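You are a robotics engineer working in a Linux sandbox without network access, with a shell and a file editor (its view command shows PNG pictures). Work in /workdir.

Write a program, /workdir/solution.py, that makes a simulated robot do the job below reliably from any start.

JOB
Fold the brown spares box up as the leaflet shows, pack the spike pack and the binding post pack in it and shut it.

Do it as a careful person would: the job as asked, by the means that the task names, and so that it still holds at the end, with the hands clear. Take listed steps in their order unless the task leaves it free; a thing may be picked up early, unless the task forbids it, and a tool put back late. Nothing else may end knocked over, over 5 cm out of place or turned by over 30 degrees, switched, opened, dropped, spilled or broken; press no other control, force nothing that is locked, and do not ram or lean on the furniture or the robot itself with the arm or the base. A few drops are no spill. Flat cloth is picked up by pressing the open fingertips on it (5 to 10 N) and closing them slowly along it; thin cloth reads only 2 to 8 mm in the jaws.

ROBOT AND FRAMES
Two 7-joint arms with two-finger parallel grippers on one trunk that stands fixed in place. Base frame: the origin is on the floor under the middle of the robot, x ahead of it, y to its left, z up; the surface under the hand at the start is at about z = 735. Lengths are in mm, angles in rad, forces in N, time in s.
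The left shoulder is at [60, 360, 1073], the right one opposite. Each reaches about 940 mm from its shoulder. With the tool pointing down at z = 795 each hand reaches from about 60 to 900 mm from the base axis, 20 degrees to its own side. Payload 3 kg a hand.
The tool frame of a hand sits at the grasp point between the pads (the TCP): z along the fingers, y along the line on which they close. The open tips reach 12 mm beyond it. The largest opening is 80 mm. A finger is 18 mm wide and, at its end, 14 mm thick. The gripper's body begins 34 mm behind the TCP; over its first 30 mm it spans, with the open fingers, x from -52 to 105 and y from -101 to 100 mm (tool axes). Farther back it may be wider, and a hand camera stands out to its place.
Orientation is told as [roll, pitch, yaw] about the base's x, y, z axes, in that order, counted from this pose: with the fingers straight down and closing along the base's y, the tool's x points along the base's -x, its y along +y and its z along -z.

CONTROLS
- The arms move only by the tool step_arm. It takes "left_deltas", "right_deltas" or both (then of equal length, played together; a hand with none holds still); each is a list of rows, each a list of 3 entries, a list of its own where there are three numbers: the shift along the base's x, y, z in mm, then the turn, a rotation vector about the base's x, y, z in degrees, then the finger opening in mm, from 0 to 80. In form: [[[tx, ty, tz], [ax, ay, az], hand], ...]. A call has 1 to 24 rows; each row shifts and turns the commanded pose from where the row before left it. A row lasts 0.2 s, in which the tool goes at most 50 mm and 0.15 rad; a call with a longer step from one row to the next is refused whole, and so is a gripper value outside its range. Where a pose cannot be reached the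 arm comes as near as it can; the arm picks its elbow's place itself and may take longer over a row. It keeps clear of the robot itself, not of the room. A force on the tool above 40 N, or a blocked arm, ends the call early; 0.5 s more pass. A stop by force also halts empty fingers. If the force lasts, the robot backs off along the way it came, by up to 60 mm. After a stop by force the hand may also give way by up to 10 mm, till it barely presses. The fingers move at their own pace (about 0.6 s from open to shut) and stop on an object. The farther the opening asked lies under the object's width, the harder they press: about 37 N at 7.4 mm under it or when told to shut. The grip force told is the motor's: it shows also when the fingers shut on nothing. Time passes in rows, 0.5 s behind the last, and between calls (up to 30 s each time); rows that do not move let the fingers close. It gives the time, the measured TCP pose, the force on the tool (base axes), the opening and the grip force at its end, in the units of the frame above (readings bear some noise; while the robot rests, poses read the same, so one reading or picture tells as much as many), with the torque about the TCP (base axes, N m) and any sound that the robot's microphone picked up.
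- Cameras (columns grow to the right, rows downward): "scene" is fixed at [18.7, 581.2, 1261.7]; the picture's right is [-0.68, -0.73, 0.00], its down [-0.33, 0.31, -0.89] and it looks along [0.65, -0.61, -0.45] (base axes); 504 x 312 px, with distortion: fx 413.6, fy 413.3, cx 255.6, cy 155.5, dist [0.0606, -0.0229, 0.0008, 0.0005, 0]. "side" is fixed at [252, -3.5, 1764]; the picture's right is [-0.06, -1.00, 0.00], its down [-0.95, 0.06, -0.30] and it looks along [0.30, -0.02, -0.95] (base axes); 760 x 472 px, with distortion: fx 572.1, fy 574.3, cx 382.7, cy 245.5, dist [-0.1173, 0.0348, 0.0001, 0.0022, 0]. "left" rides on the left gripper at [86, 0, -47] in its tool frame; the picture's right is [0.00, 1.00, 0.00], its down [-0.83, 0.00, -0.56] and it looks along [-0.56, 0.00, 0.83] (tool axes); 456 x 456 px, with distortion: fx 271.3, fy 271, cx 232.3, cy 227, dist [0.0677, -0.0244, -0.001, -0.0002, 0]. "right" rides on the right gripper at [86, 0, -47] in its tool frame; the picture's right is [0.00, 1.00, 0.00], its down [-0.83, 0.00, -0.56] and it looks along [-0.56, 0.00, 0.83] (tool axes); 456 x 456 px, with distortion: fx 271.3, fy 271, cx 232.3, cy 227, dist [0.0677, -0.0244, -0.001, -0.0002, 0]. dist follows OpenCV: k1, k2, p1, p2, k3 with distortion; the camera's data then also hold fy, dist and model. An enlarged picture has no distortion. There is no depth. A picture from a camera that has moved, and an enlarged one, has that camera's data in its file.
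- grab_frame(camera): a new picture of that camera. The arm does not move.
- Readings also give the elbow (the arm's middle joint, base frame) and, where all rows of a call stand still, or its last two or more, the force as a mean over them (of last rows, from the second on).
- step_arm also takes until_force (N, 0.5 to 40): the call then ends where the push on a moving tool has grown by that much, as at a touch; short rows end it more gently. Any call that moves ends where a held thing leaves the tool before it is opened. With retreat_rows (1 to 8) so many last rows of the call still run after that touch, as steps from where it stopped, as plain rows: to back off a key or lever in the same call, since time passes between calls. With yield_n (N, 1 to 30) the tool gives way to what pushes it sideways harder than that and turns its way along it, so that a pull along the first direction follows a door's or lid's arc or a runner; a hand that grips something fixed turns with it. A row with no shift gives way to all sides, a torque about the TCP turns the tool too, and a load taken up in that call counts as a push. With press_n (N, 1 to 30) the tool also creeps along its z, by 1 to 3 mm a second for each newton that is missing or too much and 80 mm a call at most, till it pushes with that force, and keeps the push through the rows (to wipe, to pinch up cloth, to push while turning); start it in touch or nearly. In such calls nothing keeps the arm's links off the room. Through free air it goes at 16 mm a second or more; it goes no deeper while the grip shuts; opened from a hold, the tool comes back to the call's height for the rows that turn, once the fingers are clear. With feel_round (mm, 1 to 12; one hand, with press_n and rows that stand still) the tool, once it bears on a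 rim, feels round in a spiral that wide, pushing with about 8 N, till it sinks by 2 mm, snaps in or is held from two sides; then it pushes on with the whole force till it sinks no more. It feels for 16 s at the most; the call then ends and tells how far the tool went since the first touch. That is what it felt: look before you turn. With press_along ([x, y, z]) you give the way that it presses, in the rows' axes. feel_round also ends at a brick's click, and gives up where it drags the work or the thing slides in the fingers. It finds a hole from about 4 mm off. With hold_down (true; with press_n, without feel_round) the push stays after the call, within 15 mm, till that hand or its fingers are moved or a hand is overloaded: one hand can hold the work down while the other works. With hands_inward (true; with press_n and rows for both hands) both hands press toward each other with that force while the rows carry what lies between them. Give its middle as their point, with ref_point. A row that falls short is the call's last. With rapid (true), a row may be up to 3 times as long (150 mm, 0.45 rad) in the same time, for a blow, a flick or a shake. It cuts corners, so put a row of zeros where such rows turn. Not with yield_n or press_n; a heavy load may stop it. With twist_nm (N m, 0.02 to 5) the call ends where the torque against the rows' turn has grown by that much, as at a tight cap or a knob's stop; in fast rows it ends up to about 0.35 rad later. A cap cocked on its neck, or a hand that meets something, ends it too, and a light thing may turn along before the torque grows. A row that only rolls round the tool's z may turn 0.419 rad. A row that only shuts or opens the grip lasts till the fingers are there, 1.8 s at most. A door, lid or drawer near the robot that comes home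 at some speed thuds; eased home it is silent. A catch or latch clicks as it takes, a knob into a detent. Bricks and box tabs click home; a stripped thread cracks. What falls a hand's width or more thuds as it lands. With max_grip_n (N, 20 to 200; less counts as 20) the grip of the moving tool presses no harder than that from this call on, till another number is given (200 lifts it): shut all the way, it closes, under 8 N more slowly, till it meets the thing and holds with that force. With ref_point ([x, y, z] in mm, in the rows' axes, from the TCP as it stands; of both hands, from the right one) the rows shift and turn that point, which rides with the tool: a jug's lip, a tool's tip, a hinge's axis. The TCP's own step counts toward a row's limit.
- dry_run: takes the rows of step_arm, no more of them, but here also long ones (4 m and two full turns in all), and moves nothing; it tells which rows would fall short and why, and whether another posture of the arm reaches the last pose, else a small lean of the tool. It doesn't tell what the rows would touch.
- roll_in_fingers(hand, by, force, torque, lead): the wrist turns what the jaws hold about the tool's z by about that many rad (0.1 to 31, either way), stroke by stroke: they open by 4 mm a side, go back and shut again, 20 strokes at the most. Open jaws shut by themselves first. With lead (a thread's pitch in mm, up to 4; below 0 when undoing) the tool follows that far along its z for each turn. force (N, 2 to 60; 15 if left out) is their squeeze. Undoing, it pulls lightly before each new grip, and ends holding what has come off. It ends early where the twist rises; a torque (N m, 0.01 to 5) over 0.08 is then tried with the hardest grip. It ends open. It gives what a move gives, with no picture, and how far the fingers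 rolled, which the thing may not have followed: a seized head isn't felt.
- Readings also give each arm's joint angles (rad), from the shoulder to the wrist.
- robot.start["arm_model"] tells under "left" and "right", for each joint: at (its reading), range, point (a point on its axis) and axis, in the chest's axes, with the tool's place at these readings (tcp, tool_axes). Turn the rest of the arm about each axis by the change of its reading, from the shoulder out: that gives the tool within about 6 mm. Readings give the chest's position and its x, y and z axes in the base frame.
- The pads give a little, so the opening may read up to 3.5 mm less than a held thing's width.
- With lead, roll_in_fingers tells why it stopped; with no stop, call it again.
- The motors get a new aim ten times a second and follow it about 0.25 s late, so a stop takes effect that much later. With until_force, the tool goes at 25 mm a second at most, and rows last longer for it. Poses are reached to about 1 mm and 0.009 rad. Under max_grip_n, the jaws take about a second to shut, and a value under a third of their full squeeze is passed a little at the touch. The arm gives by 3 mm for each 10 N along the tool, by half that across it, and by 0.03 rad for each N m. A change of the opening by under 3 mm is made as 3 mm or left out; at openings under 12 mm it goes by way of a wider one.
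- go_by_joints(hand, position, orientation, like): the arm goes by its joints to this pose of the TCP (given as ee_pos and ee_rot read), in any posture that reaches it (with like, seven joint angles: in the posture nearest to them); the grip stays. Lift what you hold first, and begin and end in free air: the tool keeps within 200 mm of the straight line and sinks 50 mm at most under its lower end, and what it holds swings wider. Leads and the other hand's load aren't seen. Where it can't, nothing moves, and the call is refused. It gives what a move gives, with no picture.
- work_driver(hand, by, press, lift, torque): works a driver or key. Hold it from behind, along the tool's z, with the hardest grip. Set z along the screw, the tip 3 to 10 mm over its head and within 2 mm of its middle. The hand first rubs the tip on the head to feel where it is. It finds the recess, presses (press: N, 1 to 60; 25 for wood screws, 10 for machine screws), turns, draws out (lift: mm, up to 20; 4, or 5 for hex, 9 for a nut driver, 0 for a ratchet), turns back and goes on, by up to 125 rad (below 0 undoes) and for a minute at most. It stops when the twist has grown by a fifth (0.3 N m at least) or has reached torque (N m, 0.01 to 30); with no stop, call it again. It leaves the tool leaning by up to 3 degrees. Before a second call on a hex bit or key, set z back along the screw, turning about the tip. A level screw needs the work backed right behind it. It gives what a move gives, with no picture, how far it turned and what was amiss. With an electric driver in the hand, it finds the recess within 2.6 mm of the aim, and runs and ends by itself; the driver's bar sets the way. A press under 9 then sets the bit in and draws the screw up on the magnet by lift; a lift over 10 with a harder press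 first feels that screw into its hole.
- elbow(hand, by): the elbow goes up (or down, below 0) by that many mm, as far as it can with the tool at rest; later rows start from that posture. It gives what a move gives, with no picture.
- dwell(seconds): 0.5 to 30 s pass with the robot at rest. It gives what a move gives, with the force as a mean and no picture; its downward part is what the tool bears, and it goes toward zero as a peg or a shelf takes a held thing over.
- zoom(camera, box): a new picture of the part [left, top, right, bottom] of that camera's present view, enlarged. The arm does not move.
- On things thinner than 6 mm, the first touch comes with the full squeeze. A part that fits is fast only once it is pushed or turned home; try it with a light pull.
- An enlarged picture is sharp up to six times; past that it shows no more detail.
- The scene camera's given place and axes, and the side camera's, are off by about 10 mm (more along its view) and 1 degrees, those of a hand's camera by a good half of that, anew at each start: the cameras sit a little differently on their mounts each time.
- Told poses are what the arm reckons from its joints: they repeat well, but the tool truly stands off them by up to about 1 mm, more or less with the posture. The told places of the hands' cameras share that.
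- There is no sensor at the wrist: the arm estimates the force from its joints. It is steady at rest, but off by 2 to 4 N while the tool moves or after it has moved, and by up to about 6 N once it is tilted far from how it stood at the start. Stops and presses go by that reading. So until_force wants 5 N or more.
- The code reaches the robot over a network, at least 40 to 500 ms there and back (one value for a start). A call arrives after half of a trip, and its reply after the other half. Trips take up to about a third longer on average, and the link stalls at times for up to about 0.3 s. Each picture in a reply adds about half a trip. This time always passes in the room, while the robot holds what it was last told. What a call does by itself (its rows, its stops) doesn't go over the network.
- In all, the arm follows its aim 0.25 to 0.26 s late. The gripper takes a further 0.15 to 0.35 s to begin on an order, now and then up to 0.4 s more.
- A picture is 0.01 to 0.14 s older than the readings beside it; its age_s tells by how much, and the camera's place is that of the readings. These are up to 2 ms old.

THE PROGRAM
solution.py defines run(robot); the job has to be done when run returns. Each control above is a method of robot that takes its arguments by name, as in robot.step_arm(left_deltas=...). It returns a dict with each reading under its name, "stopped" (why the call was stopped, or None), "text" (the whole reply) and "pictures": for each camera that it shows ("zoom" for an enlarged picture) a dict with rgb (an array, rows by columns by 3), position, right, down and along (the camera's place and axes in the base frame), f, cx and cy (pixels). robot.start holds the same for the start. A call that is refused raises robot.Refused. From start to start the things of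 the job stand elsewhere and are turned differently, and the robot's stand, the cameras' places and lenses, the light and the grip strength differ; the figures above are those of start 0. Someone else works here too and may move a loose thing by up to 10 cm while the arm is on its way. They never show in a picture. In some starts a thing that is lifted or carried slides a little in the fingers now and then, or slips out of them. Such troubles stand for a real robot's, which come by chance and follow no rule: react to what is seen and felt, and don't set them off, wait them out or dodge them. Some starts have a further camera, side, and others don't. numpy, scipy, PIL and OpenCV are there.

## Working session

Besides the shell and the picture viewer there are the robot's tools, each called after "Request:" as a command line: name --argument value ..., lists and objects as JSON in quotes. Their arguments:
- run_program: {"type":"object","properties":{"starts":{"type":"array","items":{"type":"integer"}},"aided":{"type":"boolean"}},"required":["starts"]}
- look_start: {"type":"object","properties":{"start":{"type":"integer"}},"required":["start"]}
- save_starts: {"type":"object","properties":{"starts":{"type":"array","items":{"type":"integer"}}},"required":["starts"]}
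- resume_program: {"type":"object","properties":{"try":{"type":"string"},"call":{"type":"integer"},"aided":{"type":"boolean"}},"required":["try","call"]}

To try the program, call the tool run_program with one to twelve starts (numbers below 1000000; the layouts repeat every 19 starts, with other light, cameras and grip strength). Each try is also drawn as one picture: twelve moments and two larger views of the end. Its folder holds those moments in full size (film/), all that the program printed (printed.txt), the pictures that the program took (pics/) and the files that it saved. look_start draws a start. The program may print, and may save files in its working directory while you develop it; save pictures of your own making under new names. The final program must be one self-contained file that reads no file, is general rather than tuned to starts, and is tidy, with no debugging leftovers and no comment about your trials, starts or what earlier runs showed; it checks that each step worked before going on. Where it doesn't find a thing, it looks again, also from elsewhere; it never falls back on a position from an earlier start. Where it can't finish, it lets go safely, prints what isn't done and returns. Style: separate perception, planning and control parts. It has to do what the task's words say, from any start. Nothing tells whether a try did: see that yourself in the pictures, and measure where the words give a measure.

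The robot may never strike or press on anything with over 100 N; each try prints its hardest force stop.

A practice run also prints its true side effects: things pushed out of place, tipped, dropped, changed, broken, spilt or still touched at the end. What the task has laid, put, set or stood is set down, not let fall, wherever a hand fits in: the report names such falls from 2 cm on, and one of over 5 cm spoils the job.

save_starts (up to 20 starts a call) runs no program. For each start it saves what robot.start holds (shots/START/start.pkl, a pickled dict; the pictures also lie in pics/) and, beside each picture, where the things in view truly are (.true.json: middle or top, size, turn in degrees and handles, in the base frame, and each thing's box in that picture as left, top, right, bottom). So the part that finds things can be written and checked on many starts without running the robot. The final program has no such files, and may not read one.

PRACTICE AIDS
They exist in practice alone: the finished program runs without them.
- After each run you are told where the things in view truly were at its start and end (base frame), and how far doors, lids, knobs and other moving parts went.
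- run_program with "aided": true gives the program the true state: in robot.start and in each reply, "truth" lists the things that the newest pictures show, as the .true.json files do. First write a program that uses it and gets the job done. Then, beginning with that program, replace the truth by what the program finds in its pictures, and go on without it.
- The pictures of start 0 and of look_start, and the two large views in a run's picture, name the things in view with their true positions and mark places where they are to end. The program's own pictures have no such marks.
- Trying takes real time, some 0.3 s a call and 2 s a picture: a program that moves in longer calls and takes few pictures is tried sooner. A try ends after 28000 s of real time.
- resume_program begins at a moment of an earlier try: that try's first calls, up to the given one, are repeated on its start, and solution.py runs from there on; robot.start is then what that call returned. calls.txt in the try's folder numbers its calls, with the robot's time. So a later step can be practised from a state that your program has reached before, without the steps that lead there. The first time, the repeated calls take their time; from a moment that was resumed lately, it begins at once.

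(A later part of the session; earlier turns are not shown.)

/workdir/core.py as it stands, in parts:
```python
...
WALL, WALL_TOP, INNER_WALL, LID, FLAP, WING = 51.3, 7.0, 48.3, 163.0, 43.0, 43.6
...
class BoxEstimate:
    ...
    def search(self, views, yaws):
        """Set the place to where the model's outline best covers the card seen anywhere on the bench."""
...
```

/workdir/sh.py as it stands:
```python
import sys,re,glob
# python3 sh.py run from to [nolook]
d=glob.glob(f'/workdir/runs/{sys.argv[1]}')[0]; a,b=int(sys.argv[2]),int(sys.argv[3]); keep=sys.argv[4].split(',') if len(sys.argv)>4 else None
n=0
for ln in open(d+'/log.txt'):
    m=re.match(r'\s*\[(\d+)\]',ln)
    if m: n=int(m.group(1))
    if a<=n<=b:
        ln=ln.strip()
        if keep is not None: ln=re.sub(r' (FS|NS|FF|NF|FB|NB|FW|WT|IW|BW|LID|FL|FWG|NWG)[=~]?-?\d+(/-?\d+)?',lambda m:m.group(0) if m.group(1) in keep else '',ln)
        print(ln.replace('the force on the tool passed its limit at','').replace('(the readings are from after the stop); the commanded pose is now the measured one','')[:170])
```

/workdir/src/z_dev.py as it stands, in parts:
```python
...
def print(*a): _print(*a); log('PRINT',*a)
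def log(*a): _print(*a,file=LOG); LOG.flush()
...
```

Request:
run_program --starts '[0,1,4,6]' --aided true

```text
start 0: the program ran to its end; ended at 614 s after 306 calls; force stops 2, the hardest at 41 N; side effects: none; picture: runs/066_start0/film.png
truly, at the start (base frame, mm): brown spares box middle [650.0, -81.0, 736.0], turned 177.0 degrees; spike pack middle [758.0, 241.0, 746.0], turned 121.0 degrees; brown spares box inside top [650.0, -83.0, 738.0], turned 177.0 degrees; binding post pack middle [526.0, 225.0, 746.0], turned 145.0 degrees; brown spares box right back ear middle [526.0, -186.0, 736.0], turned to 0.0 degrees (shut 90.0, open 0.0); brown spares box right lid wing middle [530.0, -297.0, 736.0], turned to 0.0 degrees (shut 90.0, open 0.0); oak diffuser block middle [580.0, 545.0, 760.0], turned -85.0 degrees; brown spares box back wall middle [643.0, -193.0, 736.0], turned to -0.0 degrees (shut 90.0, open 0.0); brown spares box right side middle [533.0, -74.0, 736.0], turned to 0.0 degrees (shut 90.0, open 0.0); brown spares box lid middle [637.0, -300.0, 736.0], turned to 0.0 degrees (shut 90.0, open 0.0); brown spares box inner wall middle [660.0, 88.0, 736.0], turned to -0.0 degrees (shut 90.0, open 0.0); cherry diffuser block middle [705.0, 545.0, 775.0], turned -86.0 degrees; brown spares box right front ear middle [540.0, 38.0, 736.0], turned to -0.0 degrees (shut 90.0, open 0.0); brown spares box lid flap middle [630.0, -402.0, 736.0], turned to 0.0 degrees (shut 90.0, open 0.0); brown spares box wall top middle [658.0, 60.0, 736.0], turned to -0.0 degrees (shut 90.0, open 0.0); oak diffuser block middle [580.0, 625.0, 780.0], turned -90.0 degrees
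truly, at the end (base frame, mm): brown spares box middle [595.0, -57.0, 737.0], turned -179.0 degrees; spike pack middle [758.0, 241.0, 746.0], turned 121.0 degrees; brown spares box inside top [595.0, -59.0, 738.0], turned -179.0 degrees; binding post pack middle [526.0, 225.0, 746.0], turned 145.0 degrees; brown spares box back wall middle [596.0, -169.0, 736.0], turned to -0.0 degrees (shut 90.0, open 0.0); brown spares box right back ear middle [533.0, -143.0, 762.0], turned to 86.2 degrees (shut 90.0, open 0.0); brown spares box left back ear middle [658.0, -142.0, 762.0], turned to 85.7 degrees (shut 90.0, open 0.0); brown spares box lid middle [597.0, -276.0, 736.0], turned to 0.0 degrees (shut 90.0, open 0.0); brown spares box left lid wing middle [704.0, -279.0, 737.0], turned to 0.1 degrees (shut 90.0, open 0.0); brown spares box right lid wing middle [512.0, -281.0, 756.0], turned to 95.2 degrees (shut 90.0, open 0.0); brown spares box right side middle [503.0, -58.0, 762.0], turned to 90.3 degrees (shut 90.0, open 0.0); brown spares box lid flap middle [598.0, -369.0, 754.0], turned to 57.7 degrees (shut 90.0, open 0.0); brown spares box left side middle [686.0, -56.0, 762.0], turned to 89.9 degrees (shut 90.0, open 0.0); leaflet middle [885.0, -306.0, 868.0], turned -94.0 degrees; brown spares box inner wall middle [594.0, 23.0, 763.0], turned to 92.1 degrees (shut 90.0, open 0.0); brown spares box wall top middle [594.0, 26.0, 788.0], turned to 87.1 degrees (shut 90.0, open 0.0)
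truly, parts that move: brown spares box right back ear turns from 90 (shut) to 0 (open) degrees: 0 at the start, -70.2 to 146.4 on the way, 86.2 at the end; brown spares box right lid wing turns from 90 (shut) to 0 (open) degrees: 0 at the start, 0 to 163.6 on the way, 95.2 at the end; brown spares box back wall turns from 90 (shut) to 0 (open) degrees: -0 at the start, -1.4 to 0.2 on the way, -0 at the end; brown spares box right side turns from 90 (shut) to 0 (open) degrees: 0 at the start, 0 to 159.9 on the way, 90.3 at the end; brown spares box lid turns from 90 (shut) to 0 (open) degrees: 0 at the start, -0.4 to 0.4 on the way, 0 at the end; brown spares box inner wall turns from 90 (shut) to 0 (open) degrees: -0 at the start, -0 to 109.6 on the way, 92.1 at the end; brown spares box right front ear turns from 90 (shut) to 0 (open) degrees: -0 at the start, -69.9 to 144.3 on the way, 89.6 at the end; brown spares box lid flap turns from 90 (shut) to 0 (open) degrees: 0 at the start, 0 to 99.5 on the way, 57.7 at the end
locking the front wall: stopped in row 6 (left hand): the force on the tool passed its limit at 41 N (the readings are from after the stop); the commanded pose is now the measured one
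creasing the far wing: stopped in row 4 (left hand): the force on the tool passed its limit at 40 N (the readings are from after the stop); the commanded pose is now the measured one
FAILED in 6 crease the wings: stopped in row 1 (left hand): the arm was blocked (hand on something outside); the commanded pose is now the measured one

start 1: the program ran to its end; ended at 1033 s after 455 calls; force stops 7, the hardest at 47 N; side effects: spares box flap is still touched; picture: runs/066_start1/film.png
truly, at the start (base frame, mm): brown spares box middle [686.0, -162.0, 736.0], turned 163.0 degrees; spike pack middle [844.0, 124.0, 746.0], turned -135.0 degrees; brown spares box inside top [685.0, -163.0, 738.0], turned 163.0 degrees; binding post pack middle [633.0, 112.0, 746.0], turned 3.0 degrees; brown spares box back wall middle [652.0, -269.0, 736.0], turned to -0.0 degrees (shut 90.0, open 0.0); oak diffuser block middle [680.0, 395.0, 760.0], turned -85.0 degrees; brown spares box right back ear middle [541.0, -234.0, 736.0], turned to 0.0 degrees (shut 90.0, open 0.0); brown spares box right side middle [574.0, -127.0, 736.0], turned to 0.0 degrees (shut 90.0, open 0.0); brown spares box lid middle [620.0, -371.0, 736.0], turned to 0.0 degrees (shut 90.0, open 0.0); brown spares box left back ear middle [764.0, -303.0, 736.0], turned to 0.0 degrees (shut 90.0, open 0.0); brown spares box right lid wing middle [517.0, -343.0, 736.0], turned to 0.0 degrees (shut 90.0, open 0.0); cherry diffuser block middle [805.0, 395.0, 775.0], turned -86.0 degrees; brown spares box left side middle [797.0, -197.0, 736.0], turned to 0.0 degrees (shut 90.0, open 0.0); oak diffuser block middle [680.0, 475.0, 780.0], turned -90.0 degrees; brown spares box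 left lid wing middle [721.0, -406.0, 736.0], turned to 0.0 degrees (shut 90.0, open 0.0); brown spares box right front ear middle [607.0, -20.0, 736.0], turned to -0.0 degrees (shut 90.0, open 0.0)
truly, at the end (base frame, mm): brown spares box middle [625.0, -182.0, 736.0], turned 164.0 degrees; spike pack middle [587.0, -206.0, 749.0], turned 73.0 degrees; brown spares box inside top [625.0, -184.0, 738.0], turned 164.0 degrees; binding post pack middle [663.0, -166.0, 749.0], turned -106.0 degrees; brown spares box lid middle [620.0, -201.0, 826.0], turned to 67.5 degrees (shut 90.0, open 0.0); brown spares box left lid wing middle [704.0, -213.0, 810.0], turned to 97.8 degrees (shut 90.0, open 0.0); brown spares box lid flap middle [641.0, -128.0, 885.0], turned to -48.7 degrees (shut 90.0, open 0.0); brown spares box left side middle [713.0, -208.0, 762.0], turned to 89.7 degrees (shut 90.0, open 0.0); brown spares box wall top middle [649.0, -102.0, 788.0], turned to 88.0 degrees (shut 90.0, open 0.0); brown spares box inner wall middle [648.0, -106.0, 763.0], turned to 91.2 degrees (shut 90.0, open 0.0); brown spares box right lid wing middle [542.0, -166.0, 810.0], turned to 96.2 degrees (shut 90.0, open 0.0); brown spares box left front ear middle [708.0, -119.0, 762.0], turned to 89.6 degrees (shut 90.0, open 0.0); brown spares box left back ear middle [663.0, -280.0, 762.0], turned to 89.2 degrees (shut 90.0, open 0.0); brown spares box front wall middle [650.0, -99.0, 762.0], turned to 89.4 degrees (shut 90.0, open 0.0); brown spares box back wall middle [601.0, -268.0, 762.0], turned to 84.1 degrees (shut 90.0, open 0.0); brown spares box right side middle [538.0, -157.0, 762.0], turned to 90.2 degrees (shut 90.0, open 0.0)
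truly, parts that move: brown spares box back wall turns from 90 (shut) to 0 (open) degrees: -0 at the start, -1.6 to 90.5 on the way, 84.1 at the end; brown spares box right back ear turns from 90 (shut) to 0 (open) degrees: 0 at the start, -69.8 to 146.5 on the way, 89.2 at the end; brown spares box right side turns from 90 (shut) to 0 (open) degrees: 0 at the start, -0.1 to 159.8 on the way, 90.2 at the end; brown spares box lid turns from 90 (shut) to 0 (open) degrees: 0 at the start, -0.6 to 94.8 on the way, 67.5 at the end; brown spares box left back ear turns from 90 (shut) to 0 (open) degrees: 0 at the start, -37.8 to 146.1 on the way, 89.2 at the end; brown spares box right lid wing turns from 90 (shut) to 0 (open) degrees: 0 at the start, 0 to 166 on the way, 96.2 at the end; brown spares box left side turns from 90 (shut) to 0 (open) degrees: 0 at the start, 0 to 150.8 on the way, 89.7 at the end; brown spares box left lid wing turns from 90 (shut) to 0 (open) degrees: 0 at the start, 0 to 167.3 on the way, 97.8 at the end
creasing the far wing: stopped in row 4 (left hand): the force on the tool passed its limit at 40 N (the readings are from after the stop); the commanded pose is now the measured one
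shutting the lid: stopped in row 19 (right hand): the force on the tool passed its limit at 40 N (the readings are from after the stop); the commanded pose is now the measured one
shutting the lid: stopped in row 11 (left hand): the force on the tool passed its limit at 41 N (the readings are from after the stop) (hand on the other arm); the commanded pose is now the measured one
shutting the lid: stopped in row 12 (right hand): the force on the tool passed its limit at 47 N (the readings are from after the stop) (hand on the other arm); the commanded pose is now the measured one
shutting the lid: stopped in row 1 (left hand): the force on the tool passed its limit at 40 N (the readings are from after the stop) (hand on the other arm); the commanded pose is now the measured one
shutting the lid: stopped in row 12 (right hand): the force on the tool passed its limit at 40 N (the readings are from after the stop) (hand on the other arm); the commanded pose is now the measured one
shutting the lid: stopped in row 12 (left hand): the force on the tool passed its limit at 40 N (the readings are from after the stop); the commanded pose is now the measured one
FAILED in 9 shut the lid: shutting the lid: no success in 6 tries

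start 4: the program ran to its end; ended at 997 s after 500 calls; force stops 1, the hardest at 40 N; side effects: none; picture: runs/066_start4/film.png
truly, at the start (base frame, mm): brown spares box middle [514.0, -276.0, 736.0], turned 151.0 degrees; spike pack middle [533.0, 135.0, 746.0], turned -153.0 degrees; brown spares box inside top [513.0, -277.0, 738.0], turned 151.0 degrees; binding post pack middle [560.0, 37.0, 746.0], turned 142.0 degrees; brown spares box right front ear middle [466.0, -121.0, 736.0], turned to -0.0 degrees (shut 90.0, open 0.0); brown spares box inner wall middle [596.0, -127.0, 736.0], turned to -0.0 degrees (shut 90.0, open 0.0); brown spares box wall top middle [582.0, -152.0, 736.0], turned to -0.0 degrees (shut 90.0, open 0.0); brown spares box back wall middle [459.0, -374.0, 736.0], turned to -0.0 degrees (shut 90.0, open 0.0); brown spares box left back ear middle [562.0, -430.0, 736.0], turned to 0.0 degrees (shut 90.0, open 0.0); brown spares box front wall middle [568.0, -177.0, 736.0], turned to -0.0 degrees (shut 90.0, open 0.0); brown spares box lid middle [408.0, -468.0, 736.0], turned to 0.0 degrees (shut 90.0, open 0.0); brown spares box left lid wing middle [499.0, -522.0, 736.0], turned to 0.0 degrees (shut 90.0, open 0.0); brown spares box left side middle [616.0, -332.0, 736.0], turned to 0.0 degrees (shut 90.0, open 0.0); brown spares box right side middle [411.0, -219.0, 736.0], turned to 0.0 degrees (shut 90.0, open 0.0); brown spares box right back ear middle [357.0, -317.0, 736.0], turned to 0.0 degrees (shut 90.0, open 0.0); brown spares box right lid wing middle [312.0, -419.0, 736.0], turned to 0.0 degrees (shut 90.0, open 0.0)
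truly, at the end (base frame, mm): brown spares box middle [495.0, -140.0, 736.0], turned 179.0 degrees; spike pack middle [533.0, 135.0, 746.0], turned -153.0 degrees; brown spares box inside top [495.0, -142.0, 738.0], turned 179.0 degrees; binding post pack middle [610.0, 44.0, 746.0], turned -180.0 degrees; brown spares box lid flap middle [492.0, -359.0, 916.0], turned to 58.1 degrees (shut 90.0, open 0.0); brown spares box wall top middle [496.0, -57.0, 788.0], turned to 87.4 degrees (shut 90.0, open 0.0); brown spares box lid middle [493.0, -317.0, 832.0], turned to 16.4 degrees (shut 90.0, open 0.0); brown spares box front wall middle [496.0, -53.0, 762.0], turned to 89.4 degrees (shut 90.0, open 0.0); brown spares box inner wall middle [496.0, -60.0, 763.0], turned to 91.8 degrees (shut 90.0, open 0.0); brown spares box right front ear middle [434.0, -56.0, 762.0], turned to 89.6 degrees (shut 90.0, open 0.0); brown spares box left front ear middle [559.0, -58.0, 762.0], turned to 89.6 degrees (shut 90.0, open 0.0); brown spares box right lid wing middle [408.0, -302.0, 846.0], turned to 95.4 degrees (shut 90.0, open 0.0); brown spares box left lid wing middle [577.0, -305.0, 846.0], turned to 98.0 degrees (shut 90.0, open 0.0); brown spares box right side middle [404.0, -139.0, 762.0], turned to 89.7 degrees (shut 90.0, open 0.0); brown spares box left side middle [587.0, -141.0, 762.0], turned to 89.8 degrees (shut 90.0, open 0.0); brown spares box back wall middle [494.0, -247.0, 752.0], turned to 36.4 degrees (shut 90.0, open 0.0)
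truly, parts that move: brown spares box right front ear turns from 90 (shut) to 0 (open) degrees: -0 at the start, -71.3 to 144.7 on the way, 89.6 at the end; brown spares box inner wall turns from 90 (shut) to 0 (open) degrees: -0 at the start, -0.4 to 109.7 on the way, 91.8 at the end; brown spares box wall top turns from 90 (shut) to 0 (open) degrees: -0 at the start, -1.2 to 97.9 on the way, 87.4 at the end; brown spares box back wall turns from 90 (shut) to 0 (open) degrees: -0 at the start, -1.7 to 90.5 on the way, 36.4 at the end; brown spares box left back ear turns from 90 (shut) to 0 (open) degrees: 0 at the start, -68.6 to 145 on the way, 86.2 at the end; brown spares box front wall turns from 90 (shut) to 0 (open) degrees: -0 at the start, -2.8 to 90.5 on the way, 89.4 at the end; brown spares box lid turns from 90 (shut) to 0 (open) degrees: 0 at the start, -0.6 to 35.5 on the way, 16.4 at the end; brown spares box left lid wing turns from 90 (shut) to 0 (open) degrees: 0 at the start, 0 to 164.8 on the way, 98 at the end
laying out: stopped in row 19 (right hand): the force on the tool passed its limit at 40 N (the readings are from after the stop); the commanded pose is now the measured one
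FAILED in 7 raise the back wall: raising the back wall: no success in 6 tries

start 6: the program ran to its end; ended at 924 s after 480 calls; force stops 2, the hardest at 42 N; side effects: none; picture: runs/066_start6/film.png
truly, at the start (base frame, mm): brown spares box middle [590.0, -136.0, 736.0], turned 179.0 degrees; spike pack middle [610.0, 122.0, 746.0], turned -73.0 degrees; brown spares box inside top [590.0, -137.0, 738.0], turned 179.0 degrees; binding post pack middle [762.0, 206.0, 746.0], turned 168.0 degrees; oak diffuser block middle [630.0, 445.0, 760.0], turned -85.0 degrees; brown spares box right back ear middle [471.0, -246.0, 736.0], turned to 0.0 degrees (shut 90.0, open 0.0); brown spares box back wall middle [588.0, -248.0, 736.0], turned to -0.0 degrees (shut 90.0, open 0.0); brown spares box right side middle [472.0, -134.0, 736.0], turned to -0.0 degrees (shut 90.0, open 0.0); brown spares box right lid wing middle [479.0, -357.0, 736.0], turned to 0.0 degrees (shut 90.0, open 0.0); cherry diffuser block middle [755.0, 445.0, 775.0], turned -86.0 degrees; oak diffuser block middle [630.0, 525.0, 780.0], turned -90.0 degrees; brown spares box lid middle [586.0, -355.0, 736.0], turned to 0.0 degrees (shut 90.0, open 0.0); brown spares box inner wall middle [592.0, 34.0, 736.0], turned to -0.0 degrees (shut 90.0, open 0.0); brown spares box wall top middle [592.0, 5.0, 736.0], turned to -0.0 degrees (shut 90.0, open 0.0); brown spares box right front ear middle [474.0, -21.0, 736.0], turned to -0.0 degrees (shut 90.0, open 0.0); brown spares box left back ear middle [705.0, -249.0, 736.0], turned to 0.0 degrees (shut 90.0, open 0.0)
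truly, at the end (base frame, mm): brown spares box middle [587.0, -68.0, 736.0], turned -180.0 degrees; spike pack middle [614.0, 139.0, 746.0], turned 0.0 degrees; brown spares box inside top [587.0, -70.0, 738.0], turned -180.0 degrees; binding post pack middle [762.0, 206.0, 746.0], turned 168.0 degrees; brown spares box lid flap middle [588.0, -292.0, 914.0], turned to 55.3 degrees (shut 90.0, open 0.0); brown spares box wall top middle [587.0, 15.0, 788.0], turned to 87.2 degrees (shut 90.0, open 0.0); brown spares box front wall middle [587.0, 18.0, 762.0], turned to 89.4 degrees (shut 90.0, open 0.0); brown spares box lid middle [587.0, -248.0, 830.0], turned to 15.8 degrees (shut 90.0, open 0.0); brown spares box inner wall middle [587.0, 11.0, 763.0], turned to 92.0 degrees (shut 90.0, open 0.0); brown spares box left front ear middle [649.0, 15.0, 762.0], turned to 89.6 degrees (shut 90.0, open 0.0); brown spares box right front ear middle [524.0, 15.0, 762.0], turned to 89.6 degrees (shut 90.0, open 0.0); brown spares box right lid wing middle [503.0, -234.0, 845.0], turned to 96.7 degrees (shut 90.0, open 0.0); brown spares box left lid wing middle [673.0, -234.0, 845.0], turned to 95.1 degrees (shut 90.0, open 0.0); brown spares box left side middle [679.0, -68.0, 762.0], turned to 89.7 degrees (shut 90.0, open 0.0); brown spares box right side middle [495.0, -69.0, 762.0], turned to 89.5 degrees (shut 90.0, open 0.0); brown spares box back wall middle [587.0, -176.0, 751.0], turned to 35.5 degrees (shut 90.0, open 0.0)
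truly, parts that move: brown spares box right back ear turns from 90 (shut) to 0 (open) degrees: 0 at the start, -62.8 to 142.8 on the way, 85.1 at the end; brown spares box back wall turns from 90 (shut) to 0 (open) degrees: -0 at the start, -0.3 to 90.5 on the way, 35.5 at the end; brown spares box right side turns from 90 (shut) to 0 (open) degrees: -0 at the start, -0.2 to 157.8 on the way, 89.5 at the end; brown spares box right lid wing turns from 90 (shut) to 0 (open) degrees: 0 at the start, 0 to 165.3 on the way, 96.7 at the end; brown spares box lid turns from 90 (shut) to 0 (open) degrees: 0 at the start, -0.1 to 35.1 on the way, 15.8 at the end; brown spares box inner wall turns from 90 (shut) to 0 (open) degrees: -0 at the start, -0.2 to 109.8 on the way, 92 at the end; brown spares box wall top turns from 90 (shut) to 0 (open) degrees: -0 at the start, -0.4 to 98.5 on the way, 87.2 at the end; brown spares box right front ear turns from 90 (shut) to 0 (open) degrees: -0 at the start, -62.4 to 146.9 on the way, 89.6 at the end
folding the near side: stopped in row 14 (left hand): the force on the tool passed its limit at 40 N (the readings are from after the stop); the commanded pose is now the measured one
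folding the near side: the box is not where and how it was expected
locking the front wall: stopped in row 2 (left hand): the force on the tool passed its limit at 42 N (the readings are from after the stop); the commanded pose is now the measured one
creasing the far wing: stopped in row 4 (right hand): the arm was blocked (forearm on the other arm); the commanded pose is now the measured one
FAILED in 7 raise the back wall: raising the back wall: no success in 6 tries
```

```bash
cd /workdir; for s in 0 1 4 6; do echo "--- $s"; grep -B1 -E "PRINT" runs/066_start$s/log.txt | grep -v "^--" | grep -v '!!' | cut -c1-75 | head -8; grep "====" runs/066_start$s/log.txt | awk '{printf "%s:%s ",$2,$NF}'; echo; done; python3 sh.py 066_start0 284 306 NWG,FWG
```

```text
--- 0
PRINT locking the front wall: stopped in row 6 (left hand): the force on th
PRINT creasing the far wing: stopped in row 4 (left hand): the force on the
PRINT FAILED in 6 crease the wings: stopped in row 1 (left hand): the arm w
0:0 1:12 2:26 3:72 4:131 5:239 6:271 
--- 1
PRINT creasing the far wing: stopped in row 4 (left hand): the force on the
PRINT shutting the lid: stopped in row 19 (right hand): the force on the to
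PRINT shutting the lid: stopped in row 11 (left hand): the force on the too
PRINT shutting the lid: stopped in row 12 (right hand): the force on the to
PRINT shutting the lid: stopped in row 1 (left hand): the force on the tool
PRINT shutting the lid: stopped in row 12 (right hand): the force on the to
PRINT shutting the lid: stopped in row 12 (left hand): the force on the too
    pack 454 spike [ 587. -207.   74.] miss 4.1 ([587.0, -206.0, 749.0], 73
0:0 1:12 2:68 3:114 4:173 5:257 6:290 7:354 8:381 9:413 
--- 4
PRINT laying out: stopped in row 19 (right hand): the force on the tool pas
    pack 500 bindi [609.  44.  -0.] miss 1.7 ([610.0, 44.0, 746.0], 0.0)
PRINT FAILED in 7 raise the back wall: raising the back wall: no success in
0:0 1:12 2:56 3:117 4:175 5:258 6:291 7:393 
--- 6
PRINT folding the near side: stopped in row 14 (left hand): the force on th
  [102] LOOK r at 588 -135 0.5 err 0.8 -0.3 -0.0 q 0.22 0.16 0.17 FS89/89 N
PRINT folding the near side: the box is not where and how it was expected
PRINT locking the front wall: stopped in row 2 (left hand): the force on th
PRINT creasing the far wing: stopped in row 4 (right hand): the arm was blo
  [480] LOOK l at 588 -69 0.1 err 1.2 -0.8 -0.1 q 0.82 FS90/90 NS89/90 FF83
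PRINT FAILED in 7 raise the back wall: raising the back wall: no success in
0:0 1:12 2:42 3:126 4:184 5:275 6:308 7:373 
[284] 569s R(-101,-248,2.0) F-8,2,12 w56 g13 | | box 594 -58 -0.3
[285] 572s R(-98,-248,16.0) F-14,1,14 w52 g6 | NWG=34 | box 594 -58 -0.1
[286] 574s R(-110,-248,22.0) F-1,2,-1 w50 g0 | NWG=12 | box 595 -58 -0.2
[287] 576s R(-110,-248,22.4) F-1,2,-1 w72 g0 | NWG=12 | box 595 -58 -0.2
[288] 578s R(-109,-249,69.7) F-2,1,0 w58 g0 | NWG=12 | box 595 -58 -0.2
[289] LOOK r at 596 -57 -0.4 err 1.9 0.5 -0.3 q 0.92 NWG15/12
[290] 579s R(-112,-249,18.3) F1,-0,-1 w50 g0 | NWG=12 | box 595 -58 -0.2
[291] 584s R(-74,-249,37.1) F-4,1,1 w51 g2 | NWG=74 | box 594 -58 0.7
[292] 587s R(-41,-248,25.5) F-1,-1,4 w51 g1 | NWG=134 | box 594 -58 0.7
[293] 590s R(-33,-248,11.9) F2,1,3 w50 g0 | NWG=163 | box 594 -58 0.7
[294] 598s L(-1,-133,3.8) F4,-1,20 w79 g0 R(-33,-248,11.6) F2,1,3 w50 g0 | NWG=164 | box 594 -58 0.7
[295] 602s R(-106,-247,72.0) F-0,0,-0 w50 g0 | NWG=95 | box 594 -58 0.6
[296] 604s R(-106,-248,109.7) F-1,-1,0 w50 g0 | NWG=95 | box 594 -58 0.6
[297] 606s R(-4,-309,150.5) F0,1,0 w80 g0 | NWG=95 | box 594 -58 0.6
[298] LOOK r at 594 -55 0.7 err -0.1 2.3 0.1 q 0.99 NWG96/95
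[299] 606s R(0,-307,150.3) F1,1,1 w80 g0 | NWG=95 | box 594 -58 0.6
[300] 608s R(109,-247,100.0) F-1,-1,0 w60 g0 | NWG=95 | box 594 -58 0.6
[301] LOOK r at 593 -56 1.0 err -1.4 1.6 0.4 q 0.95 NWG96/95
[302] 609s R(108,-250,54.2) F-2,2,2 w57 g0 | NWG=95 | box 594 -57 0.5
!! stopped in row 4 (left hand):  40 N 
PRINT creasing the far wing: stopped in row 4 (left hand):  40 N 
[303] 611s L(-1,-133,4.1) F1,-1,3 w80 g1 | NWG=95 | box 595 -57 0.6
[304] 612s L(-1,-133,4.2) F1,-1,2 w79 g0 | NWG=95 | box 595 -57 0.6
!! left hand out of reach, approached as far as the arm can: row 1 (row 1: the arm would meet the other arm; short by 19.0 mm and 0.0 rad)
!! stopped in row 1 (left hand): the arm was blocked (hand on something outside); the commanded pose is now the measured one
PRINT FAILED in 6 crease the wings: stopped in row 1 (left hand): the arm was blocked (hand on something outside); the commanded pose is now the measured one
[305] 613s L(-1,-133,6.3) F1,-0,0 w79 g0 | NWG=95 | box 595 -57 0.6
!! left hand out of reach, approached as far as the arm can: row 1 (row 1: the arm would meet the other arm; short by 19.0 mm and 0.0 rad)
[306] 614s R(107,-250,110.0) F-1,-1,-0 w57 g0 | NWG=95 | box 595 -57 0.6
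```

```bash
cd /workdir && ls runs/066_start0/pics | wc -l; ls runs/066_start0/pics | tail -8; ls runs/066_start0/film; sed -n '300,304p' runs/066_start0/calls.txt | cut -c1-260; for s in 1 6; do grep -B3 -A3 "PRINT creasing" runs/066_start$s/log.txt | sed -E 's/ (FS|NS|FF|NF|FB|NB|FW|WT|IW|BW|LID|FL)[=~]?-?[0-9]+(\/-?[0-9]+)?//g' | cut -c1-150; done
```

```text
106
326_right.json
326_right.png
335_right.json
335_right.png
345_right.json
345_right.png
348_right.json
348_right.png
00_0s.png
01_26s.png
02_48s.png
03_87s.png
04_115s.png
05_147s.png
06_185s.png
07_232s.png
08_289s.png
09_407s.png
10_503s.png
11_614s.png
300 607.9 s step_arm
301 608.0 s grab_frame
302 609.4 s step_arm
303 611.2 s step_arm
304 611.9 s step_arm
  [321] LOOK r at 637 -9 0.8 err -0.9 2.3 0.4 q 0.95 NWG96/96
    [322] 746s R(109,-248,53.4) F1,-2,0 w58 g0 | NWG=96 | box 638 -12 0.4
    !! stopped in row 4 (left hand): the force on the tool passed its limit at 40 N (the readings are from after the stop); the commanded pose is now 
PRINT creasing the far wing: stopped in row 4 (left hand): the force on the tool passed its limit at 40 N (the readings are from after the stop); the 
    [323] 748s L(-1,-131,3.8) F-1,2,4 w80 g0 | NWG=96 | box 638 -12 0.4
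    [324] 750s L(-1,-131,5.6) F-1,-0,1 w80 g0 | NWG=96 | box 638 -12 0.4
    !! left hand out of reach, approached as far as the arm can: row 1 (row 1: the arm would meet the other arm; short by 18.0 mm and 0.0 rad)
  [339] LOOK r at 587 -67 0.8 err 0.3 -1.6 0.1 q 0.91 NWG97/97
    [340] 641s R(109,-252,62.6) F-1,-1,1 w58 g0 | NWG=97 | box 586 -65 0.6
    !! stopped in row 4 (right hand): the arm was blocked (forearm on the other arm); the commanded pose is now the measured one
PRINT creasing the far wing: stopped in row 4 (right hand): the arm was blocked (forearm on the other arm); the commanded pose is now the measured one
    [341] 643s L(0,-134,4.0) F2,-0,3 w80 g0 | NWG=97 | box 586 -65 0.6
    [342] 644s L(0,-135,4.5) F1,-1,-0 w80 g0 | NWG=97 | box 586 -65 0.6
    !! left hand out of reach, approached as far as the arm can: row 1 (row 1: the arm would meet the other arm; short by 19.0 mm and 0.0 rad)
```

View /workdir/runs/066_start0/film.png

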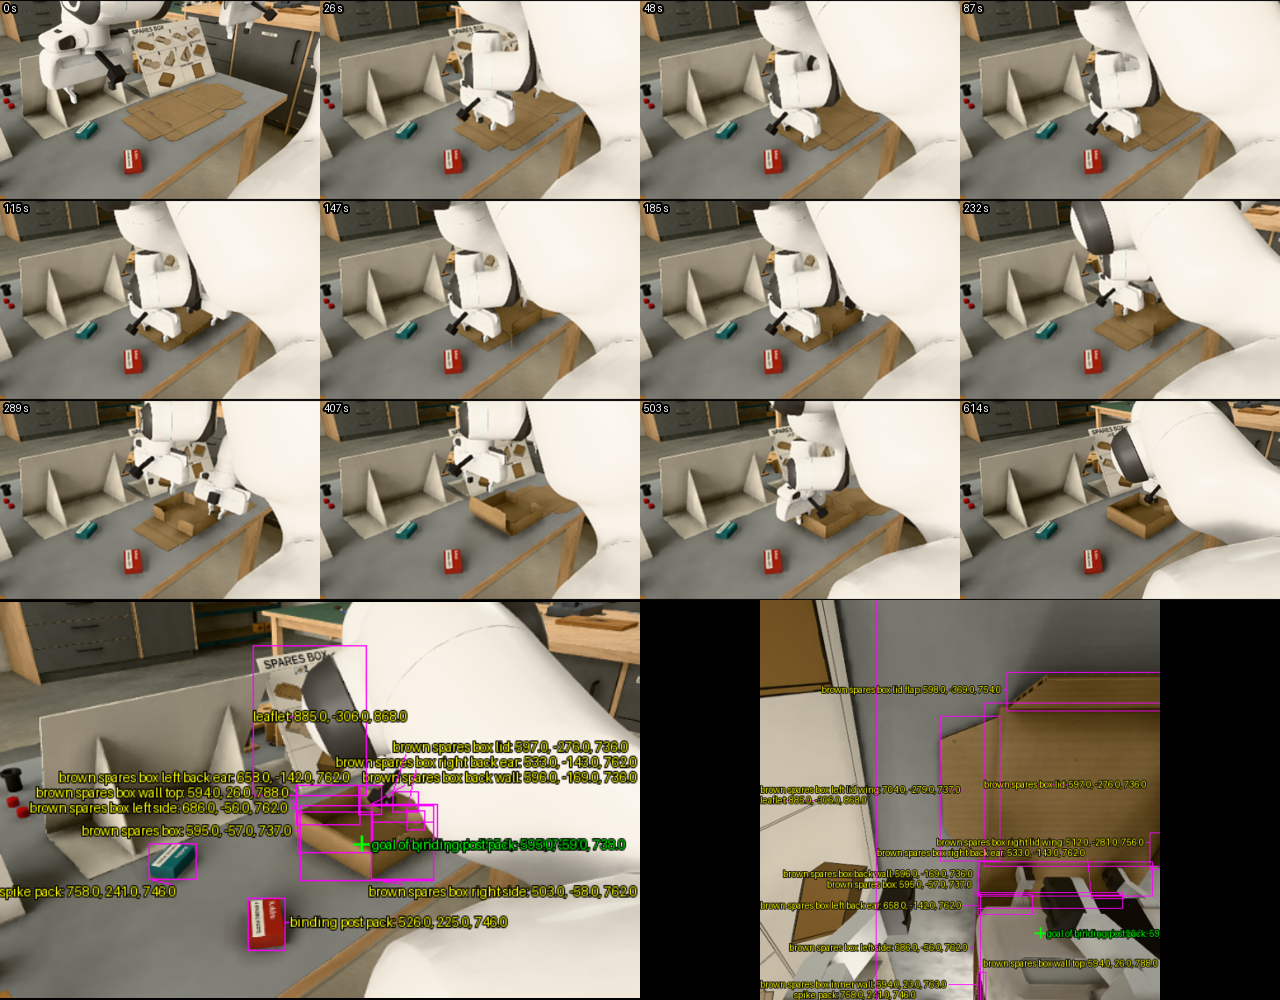

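```bash
cd /workdir && cat > ctx.py <<'E'
import sys,re,glob
# python3 ctx.py run pattern before after keep
d=glob.glob(f'/workdir/runs/{sys.argv[1]}')[0]; L=open(d+'/log.txt').read().split('\n'); b,a=int(sys.argv[3]),int(sys.argv[4]); keep=sys.argv[5].split(',')
for i,l in enumerate(L):
    if re.search(sys.argv[2],l):
        for ln in L[max(i-b,0):i+a+1]:
            ln=re.sub(r' (FS|NS|FF|NF|FB|NB|FW|WT|IW|BW|LID|FL|FWG|NWG)[=~]?-?\d+(/-?\d+)?',lambda m:m.group(0) if m.group(1) in keep else '',ln.strip())
            print(ln.replace('the force on the tool passed its limit at','').replace('(the readings are from after the stop)','').replace('; the commanded pose is now the measured one','').replace(' | box',' |')[:140])
        print(); 
        if len(sys.argv)<=6: break
E
python3 ctx.py 066_start0 "PRINT locking" 22 42 FW,WT,IW; python3 ctx.py 066_start6 "PRINT locking" 5 0 FW,WT,IW;  python3 ctx.py 066_start6 "PRINT folding the near" 5 18 FS,NS,NF,NB
```

```text
[165] 346s L(-1,161,2.1) F0,8,15 w65 g0 | WT=2 IW=5 | 589 -80 0.5
[166] 348s L(-1,161,2.1) F-0,9,16 w64 g14 | WT=2 IW=5 | 589 -80 0.5
[167] 352s L(-1,156,18.7) F1,9,13 w59 g3 | WT=18 IW=24 | 589 -80 0.4
[168] 354s L(-0,168,24.4) F0,-2,0 w58 g0 | WT=5 IW=9 | 589 -80 0.6
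[169] 355s L(0,169,24.5) F-0,-2,0 w80 g0 | WT=5 IW=9 | 589 -80 0.6
[170] 357s L(0,168,21.5) F-0,-2,1 w70 g0 | WT=5 IW=9 | 589 -80 0.7
[171] 359s L(0,157,3.5) F-0,0,0 w70 g0 | WT=4 IW=9 | 589 -80 0.7
[172] 364s L(3,106,90.1) F0,3,-0 w70 g1 | FW=44 WT=14 IW=18 | 590 -81 -0.4
[173] 368s L(20,35,86.0) F1,4,1 w70 g2 | FW=90 WT=14 IW=17 | 591 -81 -0.5
[174] 371s L(21,16,64.8) F1,3,6 w70 g2 | FW=91 WT=54 IW=23 | 591 -82 -0.8
[175] 377s L(20,16,64.3) F2,2,5 w70 g1 R(-92,-41,27.5) F0,-4,10 w3 g22 | FW=91 WT=55 IW=22 | 591 -82 -0.8
[176] 380s L(18,109,74.4) F-0,-1,1 w70 g0 | FW=51 WT=30 IW=10 | 590 -81 -0.4
[177] 381s L(18,190,124.2) F-0,-2,0 w51 g0 | FW=51 WT=30 IW=10 | 590 -81 -0.3
[178] LOOK l at 594 -85 -0.3 err 3.6 -4.1 -0.0 q 0.92 FW46/51 WT56/30 IW63/10
[179] 383s L(28,102,38.6) F1,0,5 w80 g0 | FW=30 WT=53 IW=19 | 590 -81 -0.3
[180] 387s L(29,49,56.8) F4,2,14 w80 g0 | FW=82 WT=54 IW=8 | 590 -85 -1.4
[181] 388s L(29,56,56.8) F2,1,15 w66 g2 | FW=82 WT=53 IW=8 | 590 -85 -1.4
[182] 390s L(29,62,57.4) F2,1,14 w54 g1 | FW=83 WT=52 IW=8 | 590 -85 -1.4
[183] 391s L(29,66,57.5) F1,0,15 w45 g1 | FW=83 WT=52 IW=8 | 590 -85 -1.4
[184] 392s L(29,70,57.5) F4,0,14 w37 g1 | FW=83 WT=52 IW=8 | 590 -85 -1.4
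[185] 394s L(29,69,58.0) F1,1,7 w37 g0 | FW=85 WT=41 IW=6 | 592 -86 -1.4
!! stopped in row 6 (left hand):  41 N 
PRINT locking the front wall: stopped in row 6 (left hand):  41 N 
[186] 396s L(29,69,56.5) F0,1,4 w61 g1 | FW=73 WT=40 IW=6 | 591 -85 -1.2
[187] 397s L(32,66,86.8) F0,-0,-1 w61 g0 | FW=66 WT=36 IW=7 | 590 -83 -0.2
[188] 399s R(-92,-38,26.4) F-2,-1,-2 w27 g0 | FW=64 WT=36 IW=8 | 589 -85 -0.6
[189] 400s R(-92,-35,89.8) F-1,0,1 w27 g0 | FW=62 WT=36 IW=8 | 589 -89 -0.6
[190] 401s L(31,73,108.9) F2,-1,-0 w61 g0 | FW=51 WT=35 IW=8 | 589 -90 -0.7
[191] 402s R(-92,-34,110.4) F-0,0,-0 w27 g0 | FW=51 WT=35 IW=8 | 589 -90 -0.7
[192] 403s L(31,72,110.9) F1,-1,0 w61 g0 | FW=51 WT=35 IW=8 | 589 -90 -0.7
[193] 407s L(5,146,169.3) F1,-1,2 w80 g0 R(6,-219,190.2) F-2,-1,2 w80 g0 | FW=51 WT=35 IW=8 | 589 -90 -0.6
[195] LOOK lr at 589 -88 -0.6 err 0.0 1.4 0.0 q 0.98 FW52/51 WT30/35 IW12/8
[196] 409s R(-95,-41,110.6) F-1,-1,-2 w44 g0 | FW=51 WT=35 IW=8 | 589 -90 -0.7
[197] LOOK r at 590 -89 -0.7 err 0.9 0.7 -0.0 q 0.91 FW51/51 WT32/35 IW11/8
[198] 411s R(-94,-41,39.0) F-2,0,0 w44 g0 | FW=51 WT=35 IW=8 | 589 -90 -0.7
[199] 412s R(-90,-41,28.5) F-1,1,1 w44 g0 | FW=51 WT=35 IW=8 | 589 -90 -0.7
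[200] 414s R(-90,-41,28.6) F-1,2,1 w16 g0 | FW=51 WT=35 IW=8 | 589 -90 -0.7
[201] 416s R(-91,-41,28.5) F-1,1,1 w3 g22 | FW=51 WT=35 IW=8 | 590 -90 -0.7
[202] 418s R(-91,-41,28.4) F-4,1,14 w3 g22 | FW=51 WT=35 IW=8 | 590 -90 -0.7
[203] 421s L(-1,171,120.7) F0,-2,1 w66 g0 | FW=51 WT=35 IW=8 | 590 -90 -0.6
[204] LOOK l at 590 -88 -0.6 err -0.6 1.8 0.0 q 1.00 FW53/51 WT29/35 IW12/8
[205] 422s L(24,188,72.0) F2,-1,2 w51 g0 | FW=51 WT=35 IW=8 | 590 -90 -0.4
[206] 428s L(24,87,59.8) F1,2,4 w51 g0 | FW=91 WT=67 IW=16 | 591 -90 -0.5
[207] 429s L(25,85,53.5) F-0,2,6 w51 g0 | FW=91 WT=78 IW=17 | 591 -90 -0.7
[208] 430s L(25,74,46.6) F2,-1,5 w33 g0 | FW=89 WT=91 IW=17 | 591 -90 -0.7
[209] 432s L(25,75,40.2) F1,-1,9 w33 g0 | FW=90 WT=98 IW=23 | 591 -90 -0.7
[210] 433s L(25,73,36.8) F2,-1,7 w38 g0 | FW=90 WT=98 IW=25 | 591 -90 -0.7
[211] 435s L(25,72,28.7) F2,-2,7 w38 g0 | FW=90 WT=98 IW=34 | 591 -90 -0.7
[212] 436s L(25,73,19.6) F1,-3,6 w35 g1 | FW=90 WT=98 IW=46 | 591 -90 -0.4
[213] 437s L(25,75,17.3) F2,-4,6 w30 g1 | FW=90 WT=98 IW=53 | 590 -89 -0.2
[214] 439s L(25,76,15.6) F3,-6,5 w24 g9 | FW=90 WT=97 IW=60 | 590 -88 0.1
[215] 441s L(25,78,15.8) F1,-6,5 w22 g20 | FW=89 WT=93 IW=68 | 590 -88 0.3
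[216] 442s L(26,78,15.9) F1,-8,5 w22 g18 | FW=89 WT=92 IW=69 | 590 -87 0.6
[217] 444s L(25,78,15.9) F0,-7,4 w20 g18 | FW=89 WT=88 IW=75 | 590 -87 0.5
[218] 445s L(25,78,15.0) F0,-2,2 w24 g1 | FW=89 WT=89 IW=72 | 591 -87 0.4
[219] 446s L(26,78,14.4) F0,-1,3 w24 g1 | FW=89 WT=90 IW=72 | 591 -87 0.4
[220] 448s L(26,80,15.2) F1,2,5 w18 g18 | FW=90 WT=76 IW=92 | 591 -88 0.0
[221] 450s L(26,83,16.0) F5,-1,2 w10 g18 | FW=90 WT=70 IW=110 | 590 -89 -0.0
[222] 452s L(26,83,15.5) F3,-4,3 w9 g19 | FW=90 WT=76 IW=104 | 590 -88 0.3
[223] 453s L(25,84,15.3) F2,-5,3 w9 g20 | FW=90 WT=80 IW=101 | 590 -88 0.1
!! heard: click, click
[224] 455s L(26,84,15.2) F1,-2,9 w9 g20 | FW=90 WT=80 IW=101 | 590 -88 0.1
[225] 456s L(26,84,15.1) F-3,-2,15 w9 g20 | FW=90 WT=80 IW=101 | 590 -88 0.1
[226] 458s L(26,84,15.1) F-5,0,20 w9 g19 | FW=90 WT=80 IW=101 | 590 -88 0.1
[227] 460s L(27,84,13.7) F-5,2,25 w9 g19 | FW=90 WT=80 IW=101 | 590 -88 0.1

[217] 420s L(31,65,53.4) F2,-1,8 w46 g4 | FW=74 WT=96 IW=8 | 599 -142 -0.2
[218] 421s L(31,66,53.0) F0,-1,10 w39 g6 | FW=69 WT=97 IW=9 | 599 -141 0.5
[219] 423s L(32,66,52.3) F-9,5,36 w39 g6 | FW=69 WT=97 IW=9 | 599 -141 0.5
[220] 424s L(31,66,53.1) F-1,0,6 w37 g1 | FW=68 WT=97 IW=9 | 600 -141 0.7
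!! stopped in row 2 (left hand):  42 N 
PRINT locking the front wall: stopped in row 2 (left hand):  42 N 

[85] 141s R(-111,18,2.1) F-5,-1,4 w62 g1 | FS=89 | 578 -136 -1.5
[86] 142s R(-111,18,1.8) F-10,-1,16 w62 g1 | FS=89 | 579 -136 -1.1
[87] 148s R(-111,19,1.8) F-8,-2,16 w62 g11 | FS=89 | 580 -136 -1.0
[88] 152s R(-114,19,17.1) F0,-1,-0 w52 g0 | FS=89 NS=8 | 587 -135 0.5
!! stopped in row 14 (left hand):  40 N 
PRINT folding the near side: stopped in row 14 (left hand):  40 N 
[89] 154s L(1,163,3.9) F-0,0,4 w80 g0 | FS=89 NS=8 | 587 -135 0.6
[90] 155s L(-0,163,88.6) F0,0,1 w80 g0 | FS=89 NS=8 | 587 -135 0.6
[91] 156s L(-0,163,110.3) F-0,-1,-0 w80 g0 | FS=89 NS=8 | 587 -135 0.5
[92] 158s R(-114,21,110.2) F-0,-1,-1 w52 g0 | FS=89 NS=8 | 587 -135 0.5
[93] 159s R(-114,21,110.2) F-1,-0,-1 w52 g0 | FS=89 NS=8 | 587 -135 0.5
[94] 161s L(-3,137,170.6) F1,1,-1 w80 g0 R(-17,-228,190.3) F-1,-1,1 w80 g0 | FS=89 NS~8 | 587 -135 0.6
[96] LOOK lr at 588 -135 0.4 err 0.9 -0.5 -0.2 q 0.70 FS90/89 NS59/8 NF-9/0 NB-17/0
[97] 163s L(1,162,103.0) F-1,-0,1 w70 g0 | FS=89 NS=8 | 587 -135 0.6
[98] LOOK l at 588 -135 0.5 err 1.0 -0.4 -0.1 q 0.66 FS89/89 NS58/8 NF-14/0 NB-17/0
[99] 164s L(1,162,12.5) F0,-0,1 w70 g0 | FS=89 NS=8 | 587 -135 0.6
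[100] 167s L(0,162,3.4) F-3,2,22 w70 g0 | FS=89 NS=8 | 587 -135 0.5
[101] 169s R(-118,21,99.6) F-2,0,1 w65 g0 | FS=89 NS=8 | 587 -135 0.5
[102] LOOK r at 588 -135 0.5 err 0.8 -0.3 -0.0 q 0.22 0.16 0.17 FS89/89 NS58/8 NF-14/0 NB-17/0
PRINT folding the near side: the box is not where and how it was expected
[103] 172s L(1,162,3.8) F0,0,3 w80 g0 | FS=89 NS=8 | 587 -135 0.6
[104] 173s L(1,163,89.0) F1,-0,2 w80 g0 | FS=89 NS=8 | 587 -135 0.6
[105] 174s L(1,163,109.9) F-0,0,1 w80 g0 | FS=89 NS=8 | 587 -135 0.6
[106] 175s R(-117,20,110.3) F-0,-0,1 w65 g0 | FS=89 NS=8 | 587 -135 0.6
```

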